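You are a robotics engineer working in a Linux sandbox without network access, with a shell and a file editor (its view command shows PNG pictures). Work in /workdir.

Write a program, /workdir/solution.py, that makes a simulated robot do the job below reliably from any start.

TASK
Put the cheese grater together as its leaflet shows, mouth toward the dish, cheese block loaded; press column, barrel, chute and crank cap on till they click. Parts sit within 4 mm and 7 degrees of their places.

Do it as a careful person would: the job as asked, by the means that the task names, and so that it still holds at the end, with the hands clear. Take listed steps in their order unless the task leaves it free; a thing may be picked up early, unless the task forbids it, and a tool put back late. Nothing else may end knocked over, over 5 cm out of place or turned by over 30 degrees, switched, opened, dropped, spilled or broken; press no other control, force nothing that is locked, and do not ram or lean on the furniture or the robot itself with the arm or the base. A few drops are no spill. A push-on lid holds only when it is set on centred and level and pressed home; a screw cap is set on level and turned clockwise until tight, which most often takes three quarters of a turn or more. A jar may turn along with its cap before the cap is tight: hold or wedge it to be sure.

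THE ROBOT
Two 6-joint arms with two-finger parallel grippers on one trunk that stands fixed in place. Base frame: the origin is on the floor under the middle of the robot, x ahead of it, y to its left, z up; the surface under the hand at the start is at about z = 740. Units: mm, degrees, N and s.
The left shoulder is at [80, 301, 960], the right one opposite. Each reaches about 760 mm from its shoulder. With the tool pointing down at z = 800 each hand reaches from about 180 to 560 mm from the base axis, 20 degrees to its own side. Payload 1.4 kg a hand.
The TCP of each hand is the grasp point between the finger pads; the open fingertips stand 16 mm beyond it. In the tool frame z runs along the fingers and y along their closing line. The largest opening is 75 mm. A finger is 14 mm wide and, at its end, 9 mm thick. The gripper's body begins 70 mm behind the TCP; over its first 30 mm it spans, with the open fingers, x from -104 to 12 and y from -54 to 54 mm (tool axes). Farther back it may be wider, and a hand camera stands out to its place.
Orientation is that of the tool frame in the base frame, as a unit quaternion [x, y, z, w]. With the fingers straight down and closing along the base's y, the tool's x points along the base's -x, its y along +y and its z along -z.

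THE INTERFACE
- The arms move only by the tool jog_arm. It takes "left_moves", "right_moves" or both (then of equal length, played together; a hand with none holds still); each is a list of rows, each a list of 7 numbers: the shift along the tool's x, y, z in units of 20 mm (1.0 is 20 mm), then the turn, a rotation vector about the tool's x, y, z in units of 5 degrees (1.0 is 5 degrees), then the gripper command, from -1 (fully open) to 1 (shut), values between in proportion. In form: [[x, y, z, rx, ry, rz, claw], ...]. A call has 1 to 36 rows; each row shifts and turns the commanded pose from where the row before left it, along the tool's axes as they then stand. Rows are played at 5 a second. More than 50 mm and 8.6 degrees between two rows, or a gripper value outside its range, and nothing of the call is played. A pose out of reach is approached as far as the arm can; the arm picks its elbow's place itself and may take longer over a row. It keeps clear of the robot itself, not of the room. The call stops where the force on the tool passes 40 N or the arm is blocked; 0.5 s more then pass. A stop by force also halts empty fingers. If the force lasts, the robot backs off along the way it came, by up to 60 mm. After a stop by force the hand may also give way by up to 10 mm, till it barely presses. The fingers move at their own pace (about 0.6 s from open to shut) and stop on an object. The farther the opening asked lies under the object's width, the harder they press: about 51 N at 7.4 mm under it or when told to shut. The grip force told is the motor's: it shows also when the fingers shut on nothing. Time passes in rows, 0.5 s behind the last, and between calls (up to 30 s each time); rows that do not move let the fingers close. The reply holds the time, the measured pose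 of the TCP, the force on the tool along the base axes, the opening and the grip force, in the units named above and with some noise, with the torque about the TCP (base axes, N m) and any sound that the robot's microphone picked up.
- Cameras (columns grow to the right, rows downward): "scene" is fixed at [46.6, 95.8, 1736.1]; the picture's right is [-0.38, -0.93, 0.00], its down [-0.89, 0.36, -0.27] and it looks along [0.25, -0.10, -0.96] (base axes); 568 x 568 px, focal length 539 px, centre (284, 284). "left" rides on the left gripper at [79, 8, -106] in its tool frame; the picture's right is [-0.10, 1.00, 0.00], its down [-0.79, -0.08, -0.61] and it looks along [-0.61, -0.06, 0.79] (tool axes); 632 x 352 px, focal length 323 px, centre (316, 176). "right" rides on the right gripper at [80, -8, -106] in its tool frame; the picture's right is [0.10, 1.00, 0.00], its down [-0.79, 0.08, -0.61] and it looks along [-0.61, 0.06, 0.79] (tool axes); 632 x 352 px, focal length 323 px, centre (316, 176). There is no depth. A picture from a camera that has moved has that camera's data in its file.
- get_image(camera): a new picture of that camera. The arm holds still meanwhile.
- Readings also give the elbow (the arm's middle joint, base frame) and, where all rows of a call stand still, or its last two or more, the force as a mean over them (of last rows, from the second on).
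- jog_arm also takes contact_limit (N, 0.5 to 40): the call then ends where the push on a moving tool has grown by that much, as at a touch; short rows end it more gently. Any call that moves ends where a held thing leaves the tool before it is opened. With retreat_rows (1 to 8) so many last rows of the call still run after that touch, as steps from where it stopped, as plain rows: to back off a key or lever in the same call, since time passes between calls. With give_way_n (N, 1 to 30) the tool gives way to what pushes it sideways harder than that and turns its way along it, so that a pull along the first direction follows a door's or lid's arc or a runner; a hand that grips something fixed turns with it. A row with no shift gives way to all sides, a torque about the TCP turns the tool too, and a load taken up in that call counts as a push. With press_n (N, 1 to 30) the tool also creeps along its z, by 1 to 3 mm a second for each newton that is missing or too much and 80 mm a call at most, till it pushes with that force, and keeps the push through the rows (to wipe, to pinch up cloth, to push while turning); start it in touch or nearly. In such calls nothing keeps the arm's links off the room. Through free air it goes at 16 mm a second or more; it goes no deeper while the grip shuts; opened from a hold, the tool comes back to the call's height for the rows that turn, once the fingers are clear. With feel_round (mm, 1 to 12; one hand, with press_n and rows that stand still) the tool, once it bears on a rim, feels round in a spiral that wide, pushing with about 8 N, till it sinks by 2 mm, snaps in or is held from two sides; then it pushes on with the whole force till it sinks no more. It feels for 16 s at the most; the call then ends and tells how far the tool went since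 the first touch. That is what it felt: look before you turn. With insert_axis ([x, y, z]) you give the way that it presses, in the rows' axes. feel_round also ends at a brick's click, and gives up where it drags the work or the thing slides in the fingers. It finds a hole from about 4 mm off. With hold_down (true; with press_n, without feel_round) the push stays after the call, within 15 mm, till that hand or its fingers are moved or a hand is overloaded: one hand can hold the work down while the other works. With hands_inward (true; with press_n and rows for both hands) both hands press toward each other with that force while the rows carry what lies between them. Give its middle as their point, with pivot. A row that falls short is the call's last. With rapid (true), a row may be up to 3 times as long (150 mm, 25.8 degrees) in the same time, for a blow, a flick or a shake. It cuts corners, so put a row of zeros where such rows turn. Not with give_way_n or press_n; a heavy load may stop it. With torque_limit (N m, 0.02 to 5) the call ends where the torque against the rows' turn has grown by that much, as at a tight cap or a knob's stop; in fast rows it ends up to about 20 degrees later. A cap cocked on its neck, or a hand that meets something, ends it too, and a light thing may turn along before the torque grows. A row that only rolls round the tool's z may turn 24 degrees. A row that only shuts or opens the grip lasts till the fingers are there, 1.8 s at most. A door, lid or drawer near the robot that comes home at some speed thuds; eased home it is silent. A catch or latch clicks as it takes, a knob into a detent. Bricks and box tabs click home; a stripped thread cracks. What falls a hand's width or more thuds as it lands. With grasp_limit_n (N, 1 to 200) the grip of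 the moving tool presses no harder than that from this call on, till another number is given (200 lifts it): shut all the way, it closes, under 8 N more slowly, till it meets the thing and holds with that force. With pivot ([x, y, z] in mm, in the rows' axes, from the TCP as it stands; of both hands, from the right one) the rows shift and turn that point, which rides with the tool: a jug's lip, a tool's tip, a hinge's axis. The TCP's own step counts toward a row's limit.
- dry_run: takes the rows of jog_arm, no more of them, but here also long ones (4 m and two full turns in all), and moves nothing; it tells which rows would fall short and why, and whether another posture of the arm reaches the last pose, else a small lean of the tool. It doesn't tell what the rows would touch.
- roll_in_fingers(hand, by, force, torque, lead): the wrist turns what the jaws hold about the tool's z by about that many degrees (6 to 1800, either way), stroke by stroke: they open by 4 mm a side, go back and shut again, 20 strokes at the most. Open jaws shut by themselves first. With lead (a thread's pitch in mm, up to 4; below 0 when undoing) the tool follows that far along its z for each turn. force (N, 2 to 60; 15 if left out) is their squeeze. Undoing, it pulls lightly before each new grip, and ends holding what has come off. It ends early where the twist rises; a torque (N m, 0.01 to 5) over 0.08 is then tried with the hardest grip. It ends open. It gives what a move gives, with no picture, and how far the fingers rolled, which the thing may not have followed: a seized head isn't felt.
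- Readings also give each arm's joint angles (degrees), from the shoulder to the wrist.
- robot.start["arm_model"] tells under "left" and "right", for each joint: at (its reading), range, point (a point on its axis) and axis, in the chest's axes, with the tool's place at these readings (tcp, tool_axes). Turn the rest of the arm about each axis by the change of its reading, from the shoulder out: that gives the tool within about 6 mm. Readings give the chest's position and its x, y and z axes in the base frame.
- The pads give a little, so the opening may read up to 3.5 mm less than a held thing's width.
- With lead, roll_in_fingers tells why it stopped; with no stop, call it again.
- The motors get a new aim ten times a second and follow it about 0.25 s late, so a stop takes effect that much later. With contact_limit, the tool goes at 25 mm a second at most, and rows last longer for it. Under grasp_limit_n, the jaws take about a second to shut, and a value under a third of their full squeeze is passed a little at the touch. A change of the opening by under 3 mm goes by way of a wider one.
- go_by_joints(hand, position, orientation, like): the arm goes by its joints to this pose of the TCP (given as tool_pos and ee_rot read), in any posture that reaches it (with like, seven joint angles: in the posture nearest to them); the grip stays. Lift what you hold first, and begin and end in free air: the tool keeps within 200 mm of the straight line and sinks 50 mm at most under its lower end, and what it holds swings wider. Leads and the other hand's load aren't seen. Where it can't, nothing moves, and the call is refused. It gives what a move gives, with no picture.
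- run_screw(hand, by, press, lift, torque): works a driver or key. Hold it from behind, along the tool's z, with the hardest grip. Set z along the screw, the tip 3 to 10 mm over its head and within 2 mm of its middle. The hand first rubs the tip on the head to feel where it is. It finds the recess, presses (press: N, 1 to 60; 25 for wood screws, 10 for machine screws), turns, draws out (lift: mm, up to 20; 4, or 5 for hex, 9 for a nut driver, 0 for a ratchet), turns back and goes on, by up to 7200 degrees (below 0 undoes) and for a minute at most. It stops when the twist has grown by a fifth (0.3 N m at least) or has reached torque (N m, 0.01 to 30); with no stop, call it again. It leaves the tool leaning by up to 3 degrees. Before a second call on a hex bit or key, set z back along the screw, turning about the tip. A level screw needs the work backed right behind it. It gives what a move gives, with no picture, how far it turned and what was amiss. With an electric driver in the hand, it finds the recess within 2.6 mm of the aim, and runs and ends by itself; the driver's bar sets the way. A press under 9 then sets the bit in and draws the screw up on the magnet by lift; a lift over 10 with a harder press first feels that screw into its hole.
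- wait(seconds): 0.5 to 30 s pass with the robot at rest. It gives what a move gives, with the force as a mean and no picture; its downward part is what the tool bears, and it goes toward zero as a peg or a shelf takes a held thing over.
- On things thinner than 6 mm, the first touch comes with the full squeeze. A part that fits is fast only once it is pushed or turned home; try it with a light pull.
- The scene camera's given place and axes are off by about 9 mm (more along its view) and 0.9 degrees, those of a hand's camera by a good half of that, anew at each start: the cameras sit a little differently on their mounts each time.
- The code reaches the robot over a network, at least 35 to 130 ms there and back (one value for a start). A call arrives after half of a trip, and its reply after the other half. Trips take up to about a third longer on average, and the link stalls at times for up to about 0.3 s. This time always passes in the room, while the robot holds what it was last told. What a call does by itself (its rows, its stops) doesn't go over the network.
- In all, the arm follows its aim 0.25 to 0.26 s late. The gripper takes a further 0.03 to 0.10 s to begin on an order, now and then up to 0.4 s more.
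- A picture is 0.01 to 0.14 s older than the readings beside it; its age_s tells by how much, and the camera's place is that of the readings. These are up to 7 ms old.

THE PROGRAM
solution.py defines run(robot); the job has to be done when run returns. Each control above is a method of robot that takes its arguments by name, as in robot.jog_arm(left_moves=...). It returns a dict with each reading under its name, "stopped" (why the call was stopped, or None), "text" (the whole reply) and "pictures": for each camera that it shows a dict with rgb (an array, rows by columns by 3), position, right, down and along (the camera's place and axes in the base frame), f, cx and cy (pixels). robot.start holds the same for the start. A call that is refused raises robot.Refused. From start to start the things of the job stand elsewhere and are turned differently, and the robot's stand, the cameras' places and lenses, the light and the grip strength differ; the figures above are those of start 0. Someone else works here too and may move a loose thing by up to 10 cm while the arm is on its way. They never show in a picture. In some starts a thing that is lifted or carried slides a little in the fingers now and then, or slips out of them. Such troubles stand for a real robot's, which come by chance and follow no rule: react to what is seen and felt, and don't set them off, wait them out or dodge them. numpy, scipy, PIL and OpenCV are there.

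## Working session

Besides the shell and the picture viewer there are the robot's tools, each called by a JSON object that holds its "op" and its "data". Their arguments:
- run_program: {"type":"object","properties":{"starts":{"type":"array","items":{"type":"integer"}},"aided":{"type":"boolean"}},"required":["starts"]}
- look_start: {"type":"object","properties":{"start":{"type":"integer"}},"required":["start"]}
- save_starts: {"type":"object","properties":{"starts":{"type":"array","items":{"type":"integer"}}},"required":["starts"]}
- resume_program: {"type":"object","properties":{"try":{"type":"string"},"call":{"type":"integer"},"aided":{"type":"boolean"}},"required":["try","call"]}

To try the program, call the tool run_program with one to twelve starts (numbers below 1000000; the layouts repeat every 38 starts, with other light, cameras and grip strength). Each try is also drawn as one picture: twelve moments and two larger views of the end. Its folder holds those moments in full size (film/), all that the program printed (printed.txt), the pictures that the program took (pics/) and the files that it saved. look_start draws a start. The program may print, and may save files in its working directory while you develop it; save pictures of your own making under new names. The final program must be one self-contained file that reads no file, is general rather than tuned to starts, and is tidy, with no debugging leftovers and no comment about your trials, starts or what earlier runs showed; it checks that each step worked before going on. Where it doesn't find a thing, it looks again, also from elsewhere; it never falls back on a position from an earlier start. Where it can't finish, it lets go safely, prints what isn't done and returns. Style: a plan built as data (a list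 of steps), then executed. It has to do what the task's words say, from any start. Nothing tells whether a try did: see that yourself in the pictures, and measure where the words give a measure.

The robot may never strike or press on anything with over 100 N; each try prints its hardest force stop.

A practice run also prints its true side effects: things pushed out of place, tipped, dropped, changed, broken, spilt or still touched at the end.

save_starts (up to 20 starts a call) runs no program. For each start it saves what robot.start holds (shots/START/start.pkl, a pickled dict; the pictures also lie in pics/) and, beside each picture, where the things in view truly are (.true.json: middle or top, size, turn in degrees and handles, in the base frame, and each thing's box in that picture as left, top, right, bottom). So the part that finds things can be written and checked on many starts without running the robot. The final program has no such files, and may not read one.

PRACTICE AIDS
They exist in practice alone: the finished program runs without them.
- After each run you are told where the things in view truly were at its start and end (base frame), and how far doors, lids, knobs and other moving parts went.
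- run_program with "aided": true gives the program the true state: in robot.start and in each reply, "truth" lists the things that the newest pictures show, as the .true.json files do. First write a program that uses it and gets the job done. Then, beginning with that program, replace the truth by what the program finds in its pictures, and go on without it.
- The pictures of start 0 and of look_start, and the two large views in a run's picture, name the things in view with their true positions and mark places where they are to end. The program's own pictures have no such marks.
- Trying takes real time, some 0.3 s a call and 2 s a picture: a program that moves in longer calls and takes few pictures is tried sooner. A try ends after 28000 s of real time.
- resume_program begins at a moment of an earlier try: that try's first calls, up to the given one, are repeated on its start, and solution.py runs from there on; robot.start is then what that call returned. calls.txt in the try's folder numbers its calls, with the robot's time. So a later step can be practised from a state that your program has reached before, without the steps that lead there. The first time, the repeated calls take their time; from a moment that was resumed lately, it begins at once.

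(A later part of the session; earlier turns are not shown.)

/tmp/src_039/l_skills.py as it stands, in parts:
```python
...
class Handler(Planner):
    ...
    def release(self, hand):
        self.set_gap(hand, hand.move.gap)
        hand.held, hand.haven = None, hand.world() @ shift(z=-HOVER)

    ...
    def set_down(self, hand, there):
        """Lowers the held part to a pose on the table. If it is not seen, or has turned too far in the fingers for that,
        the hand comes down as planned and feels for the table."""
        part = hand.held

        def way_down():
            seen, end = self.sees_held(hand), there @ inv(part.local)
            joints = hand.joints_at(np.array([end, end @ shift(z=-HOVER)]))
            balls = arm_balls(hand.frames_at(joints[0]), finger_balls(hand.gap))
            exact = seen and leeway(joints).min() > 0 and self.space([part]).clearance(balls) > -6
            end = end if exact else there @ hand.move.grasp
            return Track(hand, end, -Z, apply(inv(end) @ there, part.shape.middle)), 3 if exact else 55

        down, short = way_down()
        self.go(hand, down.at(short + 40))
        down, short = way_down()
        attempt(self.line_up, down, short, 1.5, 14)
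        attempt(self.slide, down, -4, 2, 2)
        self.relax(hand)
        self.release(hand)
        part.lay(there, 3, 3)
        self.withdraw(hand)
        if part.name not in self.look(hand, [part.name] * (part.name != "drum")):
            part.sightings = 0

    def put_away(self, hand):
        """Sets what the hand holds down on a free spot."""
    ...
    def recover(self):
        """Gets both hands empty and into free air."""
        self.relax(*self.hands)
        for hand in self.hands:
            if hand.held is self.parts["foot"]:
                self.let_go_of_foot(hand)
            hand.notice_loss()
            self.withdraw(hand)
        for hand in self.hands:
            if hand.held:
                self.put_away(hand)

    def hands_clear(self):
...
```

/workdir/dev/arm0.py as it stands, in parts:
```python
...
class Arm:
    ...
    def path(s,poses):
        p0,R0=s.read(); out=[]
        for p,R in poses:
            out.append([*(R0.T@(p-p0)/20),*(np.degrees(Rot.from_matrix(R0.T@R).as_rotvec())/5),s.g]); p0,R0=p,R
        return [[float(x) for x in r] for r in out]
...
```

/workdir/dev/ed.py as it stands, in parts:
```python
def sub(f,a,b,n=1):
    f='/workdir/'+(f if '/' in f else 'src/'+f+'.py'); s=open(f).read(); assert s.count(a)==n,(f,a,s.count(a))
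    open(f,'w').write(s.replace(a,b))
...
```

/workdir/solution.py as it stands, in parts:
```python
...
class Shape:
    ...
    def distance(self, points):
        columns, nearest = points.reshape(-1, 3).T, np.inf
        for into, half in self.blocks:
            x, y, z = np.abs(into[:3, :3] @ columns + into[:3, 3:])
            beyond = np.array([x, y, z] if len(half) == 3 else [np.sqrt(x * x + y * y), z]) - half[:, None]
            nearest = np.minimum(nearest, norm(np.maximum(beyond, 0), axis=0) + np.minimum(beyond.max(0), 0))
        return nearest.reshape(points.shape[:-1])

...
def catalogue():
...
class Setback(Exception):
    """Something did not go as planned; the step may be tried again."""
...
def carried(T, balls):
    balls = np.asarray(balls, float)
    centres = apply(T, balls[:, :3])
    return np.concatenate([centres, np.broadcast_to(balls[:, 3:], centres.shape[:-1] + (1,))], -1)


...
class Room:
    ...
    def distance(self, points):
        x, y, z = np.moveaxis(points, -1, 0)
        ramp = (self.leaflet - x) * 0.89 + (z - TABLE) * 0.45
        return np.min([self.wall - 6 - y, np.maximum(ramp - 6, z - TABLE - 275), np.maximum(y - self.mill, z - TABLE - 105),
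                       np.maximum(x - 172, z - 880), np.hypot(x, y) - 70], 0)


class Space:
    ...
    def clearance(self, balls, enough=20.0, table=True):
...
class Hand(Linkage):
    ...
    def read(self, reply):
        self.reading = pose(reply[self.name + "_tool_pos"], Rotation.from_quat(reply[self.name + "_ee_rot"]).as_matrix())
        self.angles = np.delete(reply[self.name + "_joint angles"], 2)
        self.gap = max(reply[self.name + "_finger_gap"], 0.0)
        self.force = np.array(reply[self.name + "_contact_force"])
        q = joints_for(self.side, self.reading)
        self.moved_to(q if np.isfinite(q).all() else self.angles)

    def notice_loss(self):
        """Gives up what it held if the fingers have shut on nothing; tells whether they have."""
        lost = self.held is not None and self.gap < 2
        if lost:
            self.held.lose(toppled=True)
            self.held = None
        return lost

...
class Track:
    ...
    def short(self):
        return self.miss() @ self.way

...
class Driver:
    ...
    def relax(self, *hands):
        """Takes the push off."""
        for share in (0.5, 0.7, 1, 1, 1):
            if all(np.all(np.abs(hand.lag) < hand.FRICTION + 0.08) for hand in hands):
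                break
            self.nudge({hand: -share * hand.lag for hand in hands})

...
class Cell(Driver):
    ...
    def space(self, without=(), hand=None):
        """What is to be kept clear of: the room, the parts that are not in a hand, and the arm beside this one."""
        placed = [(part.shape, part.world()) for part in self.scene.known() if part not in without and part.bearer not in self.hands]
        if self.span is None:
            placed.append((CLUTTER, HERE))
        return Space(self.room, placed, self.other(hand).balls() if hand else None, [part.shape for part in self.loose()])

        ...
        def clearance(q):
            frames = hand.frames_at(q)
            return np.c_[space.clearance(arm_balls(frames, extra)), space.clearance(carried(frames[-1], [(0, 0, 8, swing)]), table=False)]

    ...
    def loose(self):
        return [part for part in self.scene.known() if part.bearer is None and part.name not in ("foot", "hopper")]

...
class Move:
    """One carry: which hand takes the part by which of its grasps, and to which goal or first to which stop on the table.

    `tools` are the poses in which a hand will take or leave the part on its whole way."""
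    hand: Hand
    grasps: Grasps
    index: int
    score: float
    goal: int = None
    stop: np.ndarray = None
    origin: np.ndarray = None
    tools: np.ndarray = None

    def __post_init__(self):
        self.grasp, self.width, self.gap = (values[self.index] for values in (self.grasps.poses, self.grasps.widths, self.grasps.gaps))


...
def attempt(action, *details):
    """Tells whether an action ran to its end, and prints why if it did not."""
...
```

```bash
cd /workdir; sed -n '/^\[62[0-9] /,/^\[66[0-3] /p' runs/039_start349/log.txt | grep -v 'step l\|step r' | cut -c1-260 | head -70; sed -n 1,56p dev/devlog.py
```

```text
[620 842s]  jog r 1 sum [0. 0. 0. 0. 0. 0.] at [423.3 -73.8 803.7] F [ 1.5  0.1 -2.8] gap 19.8  
[621 842s] LOOK r hopper:0.77/294/4 chute:0.80/164/3 cheese:0.70/59/0 foot:0.66/58/0 cap:0.94/48/2 crank:0.75/44/1 | miss [] lost [] pusher(s0.47 n99 u0 c0.92 v0.49)
[621 842s]    held [   7.4   -0.    14.3    0.1 -135.5    0.1]
[622 849s]  jog r 22 sum [-25.3  76.2 -11.8 -34.2  31.2  78.7] at [466.6   5.5 861.5] F [0.6 0.7 2.3] gap 19.8  
[623 849s]  jog r 1 sum [0. 0. 0. 0. 0. 0.] at [466.6   5.5 861.9] F [1.5 0.5 1.1] gap 19.8  
[624 849s] LOOK r chute:0.67/122/3 crank:0.69/133/4 foot:0.87/99/1 cap:0.89/48/1 pusher:0.52/30/0 barrel:0.85/12/0 drum:0.46/20/0 column:0.95/19/1 | miss [] lost []
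[624 849s]    held [   8.2    0.    13.6    0.1 -133.8    0.1]
[625 852s]  jog r 4 sum [15.4 -0.5 17.7 -0.4 -1.7  1.3] at [463.5  29.9 862.3] F [-1.8 -0.9  3.3] gap 19.8  
[626 852s]  jog r 1 sum [0. 0. 0. 0. 0. 0.] at [463.6  29.9 862.3] F [-1.3 -2.   3.1] gap 19.8  
[627 852s] LOOK r foot:0.85/126/4 crank:0.68/193/4 barrel:0.81/80/1 drum:0.49/20/0 column:0.84/60/1 cap:0.94/48/0 chute:0.72/37/1 | miss [] lost []
[627 852s]    held [   8.3   -0.    13.3    0.1 -133.6   -0. ]
[628 854s]  jog l 3 sum [0. 0. 0. 0. 0. 0.] at [ 251.2  307.1 1074.4] F [-0.2 -0.8 -2.3] gap 75.1  
[629 858s]  jog l 13 sum [-174.1 -138.9  224.8   11.    -8.5   53.1] at [420.7 100.  932.7] F [-3.   2.8 -1.1] gap 75.1  
[630 858s]  jog l 1 sum [0. 0. 0. 0. 0. 0.] at [420.8 100.  932.8] F [-3.   2.2 -0.3] gap 75.1  
[631 858s] LOOK l barrel:0.77/224/1 pusher:0.82/197/2 chute:0.73/141/0 crank:0.68/33/1 cheese:0.87/117/1 cap:0.84/80/10 | miss [] lost []
[631 858s] backing [30.4]
[632 861s]  jog l 3 sum [0. 0. 0. 0. 0. 0.] at [420.9  99.3 933.5] F [-4.   3.8 -1.7] gap 46.9  
[633 864s]  jog l 14 sum [142.3  67.5  16.   24.5 -36.3  20.7] at [461.7 206.4 865.2] F [-1.4 -1.3  2. ] gap 46.9  
[634 865s]  jog l 1 sum [0. 0. 0. 0. 0. 0.] at [462.  206.  865.5] F [-1.6 -0.5  1.8] gap 46.9  
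[635 865s] LOOK l hopper:0.73/102/1 chute:0.72/35/0 barrel:0.75/118/1 drum:0.81/135/1 pusher:0.87/132/1 foot:0.97/35/0 column:0.68/50/2 cheese:0.72/91/0 dish:0.77/32/0 | miss [] lost []
[636 867s]  jog l 2 sum [-4.6 -2.3  5.2  0.2 -0.4 -1. ] at [460.7 199.6 865.4] F [3.3 1.2 0.4] gap 46.9  
[637 868s]  jog l 2 sum [-3.4 -0.1  4.5  0.  -0.5 -0.1] at [460.8 194.2 864.6] F [-2.3 -0.6 -1.1] gap 46.9  
[638 869s]  jog l 2 sum [-3.1 -0.4  5.1  0.2 -0.4 -0.1] at [460.4 188.3 864.2] F [ 3.2  0.6 -1.4] gap 46.9  
[639 870s]  jog l 2 sum [-3.  -0.3  4.4 -0.  -0.1 -0.1] at [460.3 183.4 864. ] F [ 3.9  1.4 -1.5] gap 46.9  
[640 871s]  jog l 2 sum [-0.9  2.3 -1.7 -0.4 -0.   0.1] at [462.1 183.2 865.5] F [ 5.   2.4 -1.3] gap 46.9  
[641 872s]  jog l 2 sum [-0.6 -2.1  2.6  0.2 -0.  -0.3] at [461.5 182.2 865.6] F [ 4.   4.7 -0.3] gap 46.9  
[641 872s]   slide l short -1.5 left -1.2 push 0.0 res 4.5 side [0.3 0.  0.1] F [ 4.   4.7 -0.3] lag [ 0.2 -0.  -0.2 -0.3 -0.4  0.3]
[642 873s]  jog l 2 sum [ 0.5  0.   1.4  0.2 -0.1 -0.1] at [461.9 182.1 865.6] F [-4.2  1.2 -0.7] gap 46.9  
[642 873s]   slide l short -1.6 left -1.6 push 0.0 res 1.4 side [-0.1 -0.   0.1] F [-4.2  1.2 -0.7] lag [ 0.2  0.1 -0.  -0.5 -0.6  0.3]
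[643 874s]  jog l 2 sum [-2.2 -0.2  0.8 -0.  -0.3  0.5] at [461.2 181.7 865.1] F [-0.8  3.8  1.1] gap 46.9  
[643 874s]   slide l short -2.0 left -1.8 push 1.0 res 3.9 side [0.6 0.  0.6] F [-0.8  3.8  1.1] lag [ 0.3 -0.1 -0.1 -0.5 -0.9 -0. ]
[644 875s]  jog l 2 sum [ 0.7  2.1  0.5 -0.1  0.   0.7] at [461.7 181.6 865.4] F [-0.7  4.1  1.6] gap 47.3  
[644 875s]   slide l short -2.1 left -1.8 push 1.0 res 4.2 side [0.2 0.  0.3] F [-0.7  4.1  1.6] lag [ 0.2  0.2 -0.2 -0.6 -0.8 -0.6]
[645 876s]  jog r 2 sum [ 6.7 -0.2  4.8 -0.2  0.3  0. ] at [463.1  37.1 863.8] F [-1.8 -1.4  1.5] gap 19.8  
[646 877s]  jog r 2 sum [ 5.6 -0.4  5.5 -0.2  0.3  0.1] at [462.5  45.  863.4] F [-1.6 -1.2  2.2] gap 19.8  
[647 878s]  jog r 1 sum [0. 0. 0. 0. 0. 0.] at [462.6  45.  863.4] F [-2.2 -2.2  2.1] gap 19.8  
[648 878s] LOOK r foot:0.85/141/2 barrel:0.70/176/2 drum:0.53/21/1 crank:0.69/191/3 column:0.84/81/1 cap:0.86/49/1 | miss [] lost []
[648 878s]    held [   6.7    0.1   15.8   -0.3 -134.4   -0.1]
[649 879s]  jog r 2 sum [ 2.3 -0.6  2.1  0.   0.3  0.2] at [462.8  47.2 862.8] F [-2.5 -1.6  3.2] gap 19.8  
[650 880s]  jog r 2 sum [-0.1 -0.7  2.8 -0.1 -0.2 -0.1] at [464.2  49.7 861.7] F [-1.8 -1.7  3. ] gap 19.8  
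[651 881s]  jog r 2 sum [ 1.9 -0.4  2.6 -0.1  0.3 -0.1] at [465.   51.9 860.9] F [-2.8 -2.   2.7] gap 19.8  
[652 882s]  jog r 2 sum [ 1.   0.7 -1.4  0.   0.   0.2] at [463.9  52.2 861. ] F [ 1.2  0.7 -0.1] gap 19.8  
[653 883s]  jog r 2 sum [ 0.8  1.9 -0.1 -0.5  0.1 -0.2] at [463.4  52.9 861.5] F [ 0.7  0.1 -0.4] gap 19.8  
[653 883s] PRESS lined cap left 11.8 [-0.2  0.3 11.8  0.3 -0.1  0.2] F [ 0.7  0.1 -0.4] clicks 2 0
[654 884s]  jog r 2 sum [ 1.4 -2.4  2.1  1.   0.   0.3] at [463.8  54.7 862.1] F [ 0.6 -2.7 -2.2] gap 19.8  
[654 884s]   slide r short 10.0 left 10.4 push 0.0 res 2.8 side [-0.4 -0.  -0.4] F [ 0.6 -2.7 -2.2] lag [ 0.  -0.3 -0.1  0.9  0.2  0.3]
[655 885s]  jog r 2 sum [ 1.  -2.7  1.6  0.3  0.2  0. ] at [464.   55.2 861. ] F [-2.7 -6.5  1.9] gap 19.8  
[655 885s]   slide r short 9.6 left 10.5 push 0.0 res 6.3 side [-0.7 -0.1  0.8] F [-2.7 -6.5  1.9] lag [ 0.1  0.1 -0.3  0.8 -0.3  0.3]
[656 886s]  jog r 2 sum [ 4.4  3.1 -0.5 -0.2  1.1  0. ] at [464.8  56.2 861.7] F [-2.4 -6.4  0.9] gap 19.8  
[656 886s]   slide r short 8.6 left 9.9 push 1.5 res 6.2 side [-1.4 -0.1  0. ] F [-2.4 -6.4  0.9] lag [ 0.2 -0.2 -0.2  0.5 -1.2  0.5]
[657 887s]  jog r 2 sum [ 2.4  4.   0.1 -1.   0.3 -0.4] at [464.7  56.5 861.9] F [-1.1 -7.   0.4] gap 19.8  
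[657 887s]   slide r short 8.3 left 9.8 push 2.0 res 6.9 side [-1.4 -0.1 -0.1] F [-1.1 -7.   0.4] lag [ 0.3 -0.2 -0.2 -0.6 -1.1  0.4]
[658 888s]  jog r 2 sum [-0.  -3.1  0.5  0.3  0.   0.2] at [464.3  56.5 861.7] F [-0.9 -7.8  2.5] gap 19.8  
[658 888s]   slide r short 8.3 left 9.9 push 2.0 res 7.7 side [-1.1 -0.1  0.1] F [-0.9 -7.8  2.5] lag [ 0.3  0.2 -0.2 -0.7 -1.3  0.4]
[658 888s] PRESS touched cap left 9.9 [ 0.8  0.8  8.3  0.1 -0.4 -0.1] F [-0.9 -7.8  2.5] clicks 2 0
[659 889s]  jog r 2 sum [ 1.5  1.5 -1.8 -0.1  0.3 -0.1] at [464.3  56.5 862.4] F [ 2.9 -4.9 -2.4] gap 19.8  
[659 889s]   feel short 8.3 left 9.5 res 5.1 drag 1.9 want [-0.2 -0.   0.5] at [1.1 0.1 0.6] F [ 2.9 -4.9 -2.4] 0.6
[660 890s]  jog r 2 sum [ -3.1 -10.5   1.8   2.1  -0.3  -0.2] at [465.   56.6 860. ] F [-3.6 -8.3  4.7] gap 19.8  
# dev-only logging
import pickle, time, io, base64, traceback, zlib, re
np.set_printoptions(precision=1, suppress=True, linewidth=250)
_NAMES={'grater foot':'foot','cheese dish':'dish','grater column':'column','grater barrel':'barrel','grater drum':'drum','grater crank':'crank','crank cap':'cap','feed chute':'chute','cheese block':'cheese','cheese pusher':'pusher'}
_S=dict(calls=0,truth={},f=None,t=0,n=0)
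def P(*a):
    if _S['f'] is None: _S['f']=open('log.txt','w')
    print(f"[{_S['calls']} {_S['t']:.0f}s]",*a,file=_S['f'],flush=True)
def DEBUG(*a): pass
def DOUBT(p,m,own):
    if not (m.support>p.support+(-0.1 if own>.6 else .15) and m.surprise<30) and (m.sighting.share>.4): _S.setdefault('doubt',[]).append(f'{p.name}(s{m.support:.2f} n{m.count} u{m.surprise:.0f} c{own:.2f} v{m.sighting.share:.2f})')
class Counting:
    def __init__(s,r): s.r=r; s.start=r.start; s.Refused=r.Refused
    def __getattr__(s,n):
        def f(**k):
            _S['calls']+=1
            out=getattr(s.r,n)(**k); _S['t']=out.get('time_s',_S['t'])
            tr=out.get('truth')
            if tr and n=='get_image':
                for t in (tr['things'] if isinstance(tr,dict) else tr):
                    if t['name'] in _NAMES: _S['truth'][_NAMES[t['name']]]=(_S['calls'],t)
            return out
        return f
def _fmt(T): return f"{T[:3,3]} yaw {yaw_of(T):.0f} tilt {np.degrees(np.arccos(np.clip(T[2,2],-1,1))):.0f}"
def _tr(n):
    if n not in _S['truth']: return ''
    c,t=_S['truth'][n]; return f"truth@{c} {t['centre']} yaw {t['yaw']} tilt {t['tilt']} z {t['foot_top_z']}"
def LOG(kind,c,*a):
    if kind=='jog':
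        rows,opt,r=a
        for h in c.hands:
            if h.held: _S.setdefault('was',{}).pop(h.held.name,None)
        for k,v in rows.items():
            h=c.hands[k.startswith('right')]; v=np.array(v); W=h.world()
            P(' jog',h.name[0],len(v),'sum',(v[:,:6].sum(0)*c.ROW),'at',W[:3,3],'F',h.force,'gap',h.gap,opt or '',r['stopped'] or '')
        t=[l for l in r['text'].splitlines() if l and not re.match(r'(left|right|time|chest|truth)',l)]
        if t: P('   text:',' | '.join(t)[:400])
    elif kind=='look':
        h,view,m=a; seen=inv(h.camera.world())
        P('LOOK',h.name[0],' '.join(f'{n}:{x.support:.2f}/{x.count}/{x.surprise:.0f}' for n,x in m.items()),'| miss',[p.name for p in c.parts.values() if p.misses and p.known()],'lost',[p.name for p in c.parts.values() if not p.known()],*_S.pop('doubt',[]))
        for n,(k,t) in _S['truth'].items():
            p=c.parts[n]; was=_S.setdefault('was',{}).get(n)
            if p.bearer is not None and not (was and was[2] is p.bearer): _S['was'].pop(n,None); was=None
            if p.bearer in c.hands: continue
            if was and (norm(np.subtract(was[1],t['centre']))>6 or n=='foot' and abs(was[3]-t['yaw'])>3): P('MOVED',n,was[0],was[1],was[3],'->',k,t['centre'],t['yaw'],'tilt',t['tilt'])
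            if k==_S['calls'] or was: _S['was'][n]=(k,t['centre'],p.bearer,t['yaw'])
        if h.held: P('   held',to_step(h.held.local))
        im=cv2.resize(view.rgb[:,:,::-1],None,fx=2,fy=2,interpolation=cv2.INTER_CUBIC); kn=c.scene.known()
        for p in kn:
            at=seen@p.world(); s=Sighting(view,p.shape,at,[(o.shape,seen@o.world()) for o in kn if o is not p],reach=3)
            if not len(s.points): continue
            for q,w in zip(view.project(apply(at,s.points))*2+.5,s.equations(at,1.0)[2]):
                cv2.circle(im,(int(q[0]*16),int(q[1]*16)),14,((0,255,0) if p.name in m else (0,255,255)) if w>.3 else (255,0,255),-1,cv2.LINE_AA,4)
        cv2.imwrite(f"look_{_S['calls']:04d}.jpg",im,[cv2.IMWRITE_JPEG_QUALITY,85])
    elif kind=='fingers':
        h,m=a; P('fingers',h.name,m and round(m.support,2),h.camera.local[:3,3])
```

```bash
cd /workdir; sed -n '/^\[45[0-9] /,/^\[48[0-3] /p' runs/035_start243/log.txt | grep  'LOOK\|held\|SETBACK\|CHOOSE\|slide\|MOVED' | cut -c1-200 | head -30; echo;  sed -n '/^\[41[5-9] /,/^\[44[0-3] /p' runs/037_start272/log.txt | grep  'LOOK\|held\|SETBACK\|CHOOSE\|slide\|MOVED' | cut -c1-200 | head -30; sed -n 75,125p src/e_belief.py
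```

```text
[452 594s] LOOK r foot:0.73/218/4 drum:0.78/283/5 dish:0.70/164/0 crank:0.79/104/1 cheese:0.84/117/1 column:0.67/40/1 cap:0.86/93/1 | miss [] lost []
[462 605s] LOOK r foot:0.71/219/7 column:0.72/110/2 dish:0.78/156/0 crank:0.77/101/1 cheese:0.84/117/1 barrel:0.69/96/1 | miss ['drum'] lost [] drum(s0.20 n189 u2 c0.89 v0.70)
[462 605s]    held [  3.9   0.    4.4   0.  -60.    0. ]
[464 607s] LOOK r foot:0.71/219/3 column:0.73/110/1 dish:0.75/156/0 drum:0.49/168/7 crank:0.72/109/0 cheese:0.83/117/0 barrel:0.71/97/0 | miss [] lost []
[464 607s]    held [ 10.2   0.1  14.6   1.4 -49.1   1. ]
[464 607s] SETBACK inspect < pick < fetch < fit < attempt :: <run_path>.Setback: the drum has slid in the fingers
[466 609s] LOOK r foot:0.72/216/1 column:0.71/110/1 dish:0.75/156/0 drum:0.48/168/0 crank:0.73/107/0 cheese:0.83/117/1 barrel:0.69/100/0 | miss [] lost []
[466 609s]    held [ 10.2   0.2  14.9   1.5 -49.1   1. ]
[469 613s] LOOK r foot:0.93/87/6 crank:0.81/74/2 drum:0.48/169/0 dish:0.69/137/2 cheese:0.83/117/1 column:0.75/51/1 barrel:0.77/97/2 cap:0.79/93/0 | miss [] lost []
[469 613s]    held [ 10.1   0.1  15.4   1.5 -49.5   1. ]
[472 618s]  jog r 3 sum [ 7.9  1.9 12.  -0.1 -0.2  0.2] at [414.7  53.7 805.9] F [-0.6  0.   1. ] gap 0.0  stopped in row 3 (right hand): the held thing left the tool; the commanded pose is now the me
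[472 618s]    text: stopped in row 3 (right hand): the held thing left the tool; the commanded pose is now the measured one
[472 618s] SETBACK jog < nudge < step_to < creep < line_up < attempt :: <run_path>.Setback: a move was stopped: stopped in row 3 (right hand): the held thing left the tool; the commanded pose is now t
[473 619s]   slide r short 23.1 left 23.1 push 0.0 res -1.9 side [-1.5 -0.9  0. ] F [ 2.5  2.3 -1.9] lag [-0.  -0.4  0.   0.8  0.1  0.1]
[474 620s]   slide r short 21.1 left 21.1 push 0.0 res 2.4 side [ 0.3 -1.1  0. ] F [-0.7 -1.6  2.4] lag [0.  0.  0.3 0.5 0.1 0.1]
[475 621s]   slide r short 21.1 left 21.5 push 0.0 res 5.1 side [-1.9 -0.6  0. ] F [-0.5 -1.9  5.1] lag [-0.1  0.3  0.2 -0.1  0.   0.1]
[476 622s]   slide r short 21.5 left 21.6 push 0.0 res 3.2 side [-1.6 -2.5  0. ] F [-4.1 -3.4  3.2] lag [0.1 0.2 0.2 0.5 0.1 0.1]

[416 576s] LOOK l hopper:0.70/119/1 foot:0.79/147/1 dish:0.71/212/2 pusher:0.79/147/0 drum:0.68/198/1 barrel:0.74/172/1 chute:0.79/64/3 column:0.82/69/0 cheese:0.85/32/0 | miss [] lost []
[416 576s]    held [  44.5   -0.3   25.2 -155.7   -0.    90.3]
[418 579s] LOOK l hopper:0.74/120/0 foot:0.79/148/2 dish:0.72/212/1 pusher:0.79/147/0 drum:0.68/199/0 chute:0.80/64/1 barrel:0.73/174/0 column:0.80/69/0 cheese:0.84/32/0 | miss [] lost []
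[418 579s]    held [  44.4   -0.3   25.3 -155.7   -0.1   90.2]
[421 587s] LOOK l chute:0.89/198/1 crank:0.72/111/1 foot:0.71/48/1 | miss ['drum'] lost [] drum(s0.64 n199 u1 c0.58 v0.80)
[421 587s]    held [  44.4   -0.3   25.3 -155.7   -0.1   90.2]
[423 588s] LOOK l chute:0.88/198/0 crank:0.72/111/1 foot:0.69/48/1 | miss ['drum'] lost [] drum(s0.65 n199 u0 c0.58 v0.80)
[423 588s]    held [  44.4   -0.3   25.3 -155.7   -0.1   90.2]
[425 590s] LOOK l chute:0.88/198/1 crank:0.71/110/0 foot:0.63/56/1 | miss ['drum'] lost [] drum(s0.58 n198 u1 c0.49 v0.82)
[425 590s]    held [  38.2   -0.2   35.5 -155.7   -0.1   90.2]
[427 591s] LOOK l chute:0.88/198/0 crank:0.69/110/0 foot:0.63/56/0 | miss ['drum'] lost [] drum(s0.53 n201 u5 c0.56 v0.82)
[427 591s]    held [  31.9    0.    45.8 -155.7   -0.1   90.2]
[429 593s] LOOK l chute:0.88/198/0 crank:0.70/110/0 foot:0.64/56/0 | miss ['drum'] lost [] drum(s0.32 n235 u0 c0.40 v0.98)
[429 593s]    held [  25.6    0.2   56.  -155.7   -0.1   90.2]
[431 594s] LOOK l chute:0.88/198/1 crank:0.70/110/0 foot:0.65/56/0 | miss ['drum'] lost [] drum(s0.32 n269 u1 c0.39 v1.00)
[431 594s]    held [  19.3    0.3   66.2 -155.7   -0.1   90.2]
[433 597s]   slide l short 52.4 left 52.4 push 0.0 res 0.6 side [ 0.7 -0.5  0. ] F [-3.8  0.1  0.6] lag [ 0.2  0.5 -0.5  0.5  0.5  0.4]
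[434 598s]   slide l short 51.6 left 51.6 push 0.0 res 0.1 side [ 0.1 -0.4  0. ] F [-5.1  0.   0.1] lag [ 0.2  0.5 -0.4  0.5  0.5  0.4]
    def nudge(self, step):
        if self.local is not None:
            self.local = self.local @ from_step(step)


class Part(Body):
    def __init__(self, belief, name, shape):
        super().__init__(belief)
        self.name, self.shape = name, shape
        self.colours, self.shades, self.mark, self.period, self.support = LOOKS[name]
        self.over = shift(z=2 * shape.middle[2]) @ spin(X, 180)
        self.sightings = self.misses = self.lead = 0
        self.rests, self.lay_at, self.last_place = [HERE], HERE, None

    def world(self):
        if self.local is None:
            raise Setback(f"the {self.name} is not where it was")
        return super().world()

    def lose(self, toppled=False):
        """Gives up its pose; from now on it may be found lying, if it has toppled."""
        if self.known():
            self.last_place = self.world()[:2, 3]
        self.bearer = self.local = None
        if toppled:
            self.rests = [HERE] + [self.shape.resting(pose(rotation=turning(turn))) for turn in TOPPLES.get(self.name, [])]

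    def reframe(self, change):
        """Gives it another frame, in which it looks much the same."""
        self.local, into = self.local @ change, adjoint(inv(change))
        self.belief.cov[self.slot] = into @ self.belief.cov[self.slot]
        self.belief.cov[:, self.slot] = self.belief.cov[:, self.slot] @ into.T

    def roll(self, degrees):
        self.reframe(spin(Z, degrees))

    def may_be_over(self):
        return self.name in SOCKETS and self.bearer is None and len(self.rests) > 1

    def turn_over(self):
        self.reframe(self.over)
        self.lay_at = self.lay_at @ self.over

    def known(self):
        return self.local is not None and (not isinstance(self.bearer, Part) or self.bearer.known())

    def on(self, base):
        """Its pose on a part that bears it, or on itself; None if that one does not."""
        if self is base:
            return HERE
        below = self.bearer.on(base) if isinstance(self.bearer, Part) else None
```

```bash
cd /workdir; python - <<'E'
exec(open('/workdir/dev/ed.py').read())
sub('l_skills','''        """Lowers the held part to a pose on the table. If it is not seen, or has turned too far in the fingers for that,
        the hand comes down as planned and feels for the table."""
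        part = hand.held
''','''        """Lowers the held part to a pose on the table. If it is not seen, or has turned too far in the fingers for that,
        the hand comes down as planned and feels for the table. If something is in the way, all parts must be looked for again."""
        part, move = hand.held, hand.move
''')
sub('l_skills','end = end if exact else there @ hand.move.grasp','end = end if exact else there @ move.grasp')
sub('l_skills','''        attempt(self.line_up, down, short, 1.5, 14)
        attempt(self.slide, down, -4, 2, 2)
        self.relax(hand)
        self.release(hand)
''','''        if move.balked or self.space([part]).clearance(carried(there, part.shape.balls), table=False) > -8:
            attempt(self.line_up, down, short, 1.5, 14)
            attempt(self.slide, down, -4, 4 if short > 3 else 2, 2)
            self.relax(hand)
        if down.short() > short + 6 and not move.balked and not hand.notice_loss():
            move.balked = True
            for other in (self.parts["foot"], *self.loose()):
                other.sightings = min(other.sightings, 1)
            raise Setback(f"something is in the way of the {part.name}")
        self.release(hand)
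''')
sub('l_skills','''        """Gets both hands empty and into free air."""''','''        """Gets both hands empty and into free air. Before a part is set down, those that have gone missing are looked for."""''')
sub('l_skills','''            if hand.held:
                self.put_away(hand)''','''            if hand.held:
                attempt(self.find_parts)
                self.put_away(hand)''')
sub('k_planner','''    `tools` are the poses in which a hand will take or leave the part on its whole way."""''','''    `tools` are the poses in which a hand will take or leave the part on its whole way; `balked` is whether a stop was blocked."""''')
sub('k_planner','''    tools: np.ndarray = None
''','''    tools: np.ndarray = None
    balked: bool = False
''')
E
python build.py dev; python - <<'E'
import sys; sys.path.insert(0,'/workdir')
from solution import *
for n,s in catalogue().items():
    b=s.balls; out=b[:,3]+s.distance(b[:,:3]); r=norm(s.corners[:,:2],axis=1).max()
    print(n,len(b),out.max().round(1),'beyond radius',(norm(b[:,:2],axis=1)+b[:,3]).max().round(1)-r.round(1))
E
cat dev/sab.py dev/mksab.sh; sed -n '/def set_down/,/def put_away/p' src/l_skills.py
```

```text
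2722 lines
foot 153 0.0 beyond radius -3.6999999999999886
hopper 97 -0.6 beyond radius -0.9000000000000057
barrel 111 -0.6 beyond radius -0.7999999999999972
drum 103 0.0 beyond radius -0.5999999999999979
dish 75 -1.0 beyond radius -1.3999999999999986
pusher 58 -0.6 beyond radius -4.5
chute 60 -0.6 beyond radius -0.8000000000000007
column 71 0.0 beyond radius -0.8999999999999986
cheese 32 -1.3 beyond radius -1.9000000000000021
crank 55 -0.6 beyond radius -0.6999999999999957
cap 20 -1.3 beyond radius -1.299999999999999
square 21 0.0 beyond radius -0.5
top 21 -0.6 beyond radius -1.8000000000000007
flange 103 0.0 beyond radius -0.5999999999999979
DROPS=['dish','column','barrel','drum','crank','cap','chute','cheese','pusher']; SHOW=['cap','chute']; SHOVE=[]; KNOCK=[]; RAKE=[]; LOTS=[]
exec(CONFIG)
_follow=Driver.follow; _pick=Handler.pick; _fetch=Fitter.fetch
def follow2(s,hand,route):
    if hand.held and hand.held.name in DROPS and not _S.get('showing'):
        DROPS.remove(hand.held.name); r=s.robot; P('SABOTAGE drop',hand.held.name)
        class R:
            Refused=r.Refused
            def jog_arm(_,**k):
                s.robot=r; m=k[hand.name+'_moves']; n=len(m)//2
                for row in m[max(n-2,0):n+2]: row[6]=-1.0
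                return r.jog_arm(**k)
        s.robot=R()
    _follow(s,hand,route)
def pick2(s,part,move,away):
    _pick(s,part,move,away)
    if part.name in SHOW:
        SHOW.remove(part.name); h=move.hand; _S['showing']=1
        Ts=np.array([pose((x,60*h.side,z))@spin(Z,a)@spin(X,-h.side*t)@DOWN for x in (380,450) for z in (950,1000) for a in (-30,0,30) for t in (50,65,80)])
        ok=leeway(h.joints_at(Ts))>8; T=Ts[ok][(Ts[ok]@part.local)[:,2,2].argmin()]
        s.go(h,T); W=part.world(); s.set_gap(s.other(h),OPEN)
        s.look_at(s.other(h),W[:3,3],150,side=-W[:3,2]+0.3*Z); P('SHOWN',part.name); s.park(s.other(h)); _S['showing']=0
def fetch2(s,seat):
    m=_fetch(s,seat)
    if seat.part in SHOVE:
        SHOVE.remove(seat.part); f=s.parts['foot']; a=s.rng.uniform(0,360); f.local=f.local@spin(Z,a)@shift(25)@spin(Z,8-a); P('SABOTAGE shove')
    return m
Driver.follow=follow2; Handler.pick=pick2; Fitter.fetch=fetch2
_confirm=Fitter.confirm
def confirm2(s,seat):
    _confirm(s,seat)
    if seat.part in KNOCK:
        KNOCK.remove(seat.part); d=s.parts['dish']; was=d.bearer,d.local.copy(); P('SABOTAGE knock dish')
        m=s.choose(d,20*Z,d.world()[None],20*Z,0.0); s.seize(d,m); h=m.hand; T=h.world(); out=-s.parts['foot'].world()[:3,0]
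        s.creep(h,pose(9*Z)@T,5); s.creep(h,pose(5*Z+8*np.cross(Z,out))@T,5); s.release(h); d.put(*was,spread(.3,.3,.3,.3,.3,.3)); s.withdraw(h)
Fitter.confirm=confirm2

_init=Fitter.__init__
def init2(s,robot):
    _init(s,robot)
    if LOTS:
        n=LOTS[int(abs(sum(robot.start['left_tool_pos'])+sum(robot.start['right_tool_pos']))*10)%len(LOTS)]; P('SABOTAGE lot',n)
        if n: DROPS.append(n); RAKE.append(n)
Fitter.__init__=init2
_fp=Cell.find_parts
def fp2(s):
    _fp(s)
    for n in list(RAKE):
        if n not in DROPS:
            RAKE.remove(n); r=s.reach; s.reach=lambda p,pl,sp: r(p,pl,sp)-30*(np.arange(len(pl))==0); P('SABOTAGE rake',n,_tr(n))
            try: s.rake(s.parts[n])
            finally: del s.reach
            _fp(s); P('RAKED',n,_fmt(s.parts[n].world()),_tr(n))
Cell.find_parts=fp2
PLAN[0].do=fp2
#!/bin/bash
# mksab.sh "python config" [checkpoint]
cd /workdir; (echo "CONFIG='''$1'''"; cat dev/sab.py dev/main.py) > /tmp/sabmain.py; python build.py dev /tmp/sabmain.py $2
    def set_down(self, hand, there):
        """Lowers the held part to a pose on the table. If it is not seen, or has turned too far in the fingers for that,
        the hand comes down as planned and feels for the table. If something is in the way, all parts must be looked for again."""
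        part, move = hand.held, hand.move

        def way_down():
            seen, end = self.sees_held(hand), there @ inv(part.local)
            joints = hand.joints_at(np.array([end, end @ shift(z=-HOVER)]))
            balls = arm_balls(hand.frames_at(joints[0]), finger_balls(hand.gap))
            exact = seen and leeway(joints).min() > 0 and self.space([part]).clearance(balls) > -6
            end = end if exact else there @ move.grasp
            return Track(hand, end, -Z, apply(inv(end) @ there, part.shape.middle)), 3 if exact else 55

        down, short = way_down()
        self.go(hand, down.at(short + 40))
        down, short = way_down()
        if move.balked or self.space([part]).clearance(carried(there, part.shape.balls), table=False) > -8:
            attempt(self.line_up, down, short, 1.5, 14)
            attempt(self.slide, down, -4, 4 if short > 3 else 2, 2)
            self.relax(hand)
        if down.short() > short + 6 and not move.balked and not hand.notice_loss():
            move.balked = True
            for other in (self.parts["foot"], *self.loose()):
                other.sightings = min(other.sightings, 1)
            raise Setback(f"something is in the way of the {part.name}")
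        self.release(hand)
        part.lay(there, 3, 3)
        self.withdraw(hand)
        if part.name not in self.look(hand, [part.name] * (part.name != "drum")):
            part.sightings = 0

    def put_away(self, hand):
```

```bash
cd /workdir; sed -i 's/table=False) > -8:/table=False) > -6:/' src/l_skills.py; sed -n '/STEP put the chute/,$p' runs/039_start320/log.txt | grep 'PRESS\|SETBACK\|CHOOSE\|SEATED\|backing\|heard\|STEP\|MOVED' | sed 's/truth@[0-9]*//' | cut -c1-200 | head -50; echo; grep -B6 -A6 'heard: pop' runs/039_start321/log.txt | cut -c1-200 | head -40
```

```text
[832 1136s] STEP put the chute in its place clicks 3-0/3
[832 1136s] CHOOSE chute [334.2 -62.8 740.1] yaw 89 tilt 0  [344.0, -67.0, 761.0] yaw -91.0 tilt 0 z [740.0, 783.0] take 37 end 35 direct 28 stops 1 score 29
[873 1200s] PRESS lined chute left 10.6 [-0.3 -0.7 10.6 -0.3  0.1 -0.3] F [-7.1  2.4 -1.5] clicks 3 0
[881 1209s] PRESS touched chute left 6.0 [-0.3  0.5  6.   0.1  0.3  0. ] F [-6.4  2.3  0.8] clicks 3 0
[890 1220s]    text: heard: snap
[891 1221s] PRESS engaged chute left -0.4 [ 1.8 -0.4 -0.4 -0.  -0.1 -2.4] F [-5.7  1.2 -0.3] clicks 4 0
[892 1223s]    text: heard: pop
[892 1223s] PRESS finished chute left 0.0 [ 1.  -0.6 -0.1  0.2  0.3  0.2] F [ 6.4 -0.7  3.5] clicks 4 1
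[896 1227s] PRESS relaxed chute left 0.2 [-0.8  0.5  0.1  0.3  0.2 -0. ] F [ 6.9 -0.9  3.4] clicks 4 1
[902 1234s] SEATED chute True True [-0.3  0.2  0.2  0.4  0.1 -1.6]  [531.0, 87.0, 914.0] yaw -91.0 tilt 0 z [892.0, 935.0] | truth@902 [531.0, 91.0, 856.0] yaw -90.0 tilt 0 z [813.0, 899.0]
[902 1234s] STEP put the cap in its place clicks 4-1/4
[902 1234s] CHOOSE cap [521.5  50.8 860.3] yaw -1 tilt 89  [531.0, 37.0, 861.0] yaw 2.0 tilt 89 z [848.0, 874.0] take 35 end 34 direct 34 stops 1 score 34
[916 1258s]    text: heard: snap
[916 1258s] backing [29.1]
[929 1275s]    text: heard: pop
[931 1277s] PRESS finished cap left 0.9 [ 0.8  0.3  0.9  0.1 -0.8 -0.2] F [2.5 0.5 1.4] clicks 5 2
[931 1277s] PRESS relaxed cap left 0.9 [ 0.8  0.3  0.9  0.1 -0.8 -0.2] F [2.5 0.5 1.4] clicks 5 2
[939 1285s] SEATED cap True True [-0.2 -0.1  1.5  0.1  1.4  0. ]  [534.0, 38.0, 860.0] yaw 5.0 tilt 90 z [847.0, 874.0] | truth@939 [531.0, 85.0, 860.0] yaw 84.0 tilt 90 z [833.0, 888.0]
[939 1285s] STEP put the cap in its place clicks 5-2/4
[939 1285s] CHOOSE cap [524.2  49.1 860.8] yaw 4 tilt 91  [534.0, 38.0, 860.0] yaw 5.0 tilt 90 z [847.0, 874.0] take 34 end 33 direct 33 stops 1 score 34
[953 1305s]    text: heard: snap
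[953 1305s] backing [28.9]
[971 1327s]    text: heard: pop
[974 1330s] PRESS finished cap left -1.1 [ 3.2  3.3 -1.3  0.5 -0.8 -1. ] F [-6.3 -4.5  0.6] clicks 6 3
[974 1330s] PRESS relaxed cap left -1.1 [ 3.2  3.3 -1.3  0.5 -0.8 -1. ] F [-6.3 -4.5  0.6] clicks 6 3
[982 1339s] SEATED cap True True [-0.4 -0.3 -1.1  0.1 -0.1 -0. ]  [533.0, 39.0, 861.0] yaw 2.0 tilt 90 z [849.0, 874.0] | truth@982 [531.0, 86.0, 861.0] yaw -176.0 tilt 90 z [833.0, 890.0]
[982 1339s] STEP put the cap in its place clicks 6-3/4
[982 1339s] CHOOSE cap [523.   51.7 861.6] yaw 4 tilt 90  [533.0, 39.0, 861.0] yaw 2.0 tilt 90 z [849.0, 874.0] take 32 end 31 direct 31 stops 1 score 31
[996 1362s] backing [28.4]
[1051 1424s] PRESS finished cap left -16.9 [  5.7  11.6 -17.   -0.4   1.8   1. ] F [ 2.7 -3.2  1.2] clicks 6 3
[1051 1424s] PRESS relaxed cap left -16.9 [  5.7  11.6 -17.   -0.4   1.8   1. ] F [ 2.7 -3.2  1.2] clicks 6 3
[1059 1433s] MOVED drum 999 [532.0, 86.0, 861.0] 178.0 -> 1059 [532.0, 80.0, 862.0] -83.0 tilt 94
[1059 1433s] MOVED crank 999 [535.0, 39.0, 836.0] 15.0 -> 1059 [529.0, 35.0, 833.0] 96.0 tilt 94
[1059 1433s] MOVED barrel 999 [532.0, 90.0, 857.0] -88.0 -> 1059 [532.0, 84.0, 858.0] -94.0 tilt 4
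[1059 1433s] MOVED chute 999 [533.0, 86.0, 915.0] -89.0 -> 1059 [534.0, 76.0, 915.0] -96.0 tilt 4
[1069 1456s] SEATED cap True True [  0.1  -0.2 -14.4  -0.9   1.1   0. ]  [529.0, 34.0, 859.0] yaw -19.0 tilt 94 z [846.0, 872.0] | truth@1069 [532.0, 80.0, 862.0] yaw -83.0 tilt 94 z [831.0, 892.0]
[1069 1456s] STEP put the chute in its place clicks 6-3/4
[1069 1456s] CHOOSE chute [522.5  84.1 893.5] yaw 85 tilt 5  [534.0, 76.0, 915.0] yaw -96.0 tilt 4 z [891.0, 939.0] take 37 end 35 direct 35 stops 1 score 35
[1096 1490s]    text: heard: snap
[1104 1499s] PRESS finished chute left -3.9 [ 2.2 -0.2 -5.1  0.1 -0.6 -0.2] F [-7.1  3.1 10.6] clicks 7 3
[1106 1501s] PRESS relaxed chute left -2.6 [ 1.8 -0.3 -3.2 -0.  -0.8 -0.3] F [ 3.5 -0.3  6.5] clicks 7 3
[1112 1507s] MOVED barrel 1079 [532.0, 84.0, 858.0] -94.0 -> 1112 [531.0, 90.0, 856.0] -92.0 tilt 1
[1112 1507s] SEATED chute True True [-0.2 -0.4 -0.5  0.2 -1.1 -1.2]  [531.0, 85.0, 914.0] yaw -94.0 tilt 1 z [892.0, 936.0] | truth@1112 [531.0, 90.0, 856.0] yaw -92.0 tilt 1 z [813.0, 900.0]
[1112 1507s] STEP put the cheese in its place clicks 7-3/4
[1112 1507s] CHOOSE cheese [615.1 -93.6 739.8] yaw 96 tilt 0  [624.0, -101.0, 758.0] yaw 95.0 tilt 0 z [740.0, 776.0] take 37 end 35 direct -inf stops 19 score 29
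[1150 1557s] CHOOSE cheese [393.9  74.6 740. ] yaw 79 tilt 0  [405.0, 69.0, 758.0] yaw 80.0 tilt 0 z [740.0, 776.0] take 37 end 35 direct 35 stops 1 score 35
[1191 1618s] PRESS lined cheese left 52.5 [-0.1 -0.1 52.5 -0.  -0.1  0.3] F [-0.4  0.4  0.3] clicks 7 3
[1197 1624s] PRESS touched cheese left 43.5 [-0.7  1.9 43.5  0.4  0.3 -0.1] F [ 3.4 -1.9 -0.5] clicks 7 3
[1201 1628s] PRESS engaged cheese left 30.5 [-0.4  1.8 30.5 -0.  -0.3  0.2] F [ 2.4 -1.4  0.1] clicks 7 3
[1201 1628s] PRESS finished cheese left 30.5 [-0.4  1.8 30.5 -0.  -0.3  0.2] F [ 2.4 -1.4  0.1] clicks 7 3

[1038 1401s]   slide l short 0.7 left 0.7 push 2.0 res 2.0 side [ 0.3  0.2 -0. ] F [ 0.5 -0.4  2. ] lag [-0.1  0.3 -0.2  0.2 -0.5 -0.5]
[1039 1402s]  jog l 2 sum [ 2.3  1.8  0.4 -0.4  0.5  0.2] at [374.  167.1 917.3] F [-2.3  0.9  2.9] gap 46.1  
[1039 1402s]    text: heard: snap | stops so far: 1, the hardest at 40 N
[1039 1402s]   slide l short -0.9 left -0.8 push 1.0 res 2.9 side [ 0.5 -0.3  0. ] F [-2.3  0.9  2.9] lag [-0.1  0.3 -0.4  0.9 -0.6 -0.5]
[1039 1402s] PRESS engaged chute left -0.8 [-0.6  1.3 -0.9  0.2  0.1 -2.3] F [-2.3  0.9  2.9] clicks 4 0
[1040 1403s]  jog l 3 sum [-0.5 -2.7  1.9 -3.2 -1.3 -2.3] at [374.4 163.5 916.8] F [-3.5  2.4  5.1] gap 46.1  
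[1040 1403s]    text: heard: pop | stops so far: 1, the hardest at 40 N
[1040 1403s]   slide l short -1.7 left -1.3 push 0.0 res 5.1 side [0.7 0.1 0. ] F [-3.5  2.4  5.1] lag [-0.1  0.5 -0.5  0.9  0.4  1.3]
[1040 1403s] PRESS finished chute left -1.3 [-0.8  1.7 -1.6 -0.2 -0.1 -0.8] F [-3.5  2.4  5.1] clicks 4 1
[1041 1404s]  jog l 2 sum [-0.1 -0.7 -0.6  0.5 -0.1  0.5] at [374.6 163.4 917. ] F [-4.1  2.4  3.9] gap 46.1  
[1041 1404s]  jog r 2 sum [-1.6  0.7  0.2 -0.3 -0.3 -0.3] at [ 251.3 -291.4 1077.8] F [0.9 0.3 2.1] gap 74.5  
[1041 1404s]    text: stops so far: 1, the hardest at 40 N
[1042 1405s]  jog l 2 sum [-0.2 -0.7 -0.7  0.3 -0.1  0.2] at [374.2 163.1 917.3] F [ 3.2 -0.7  5.4] gap 46.1  
```

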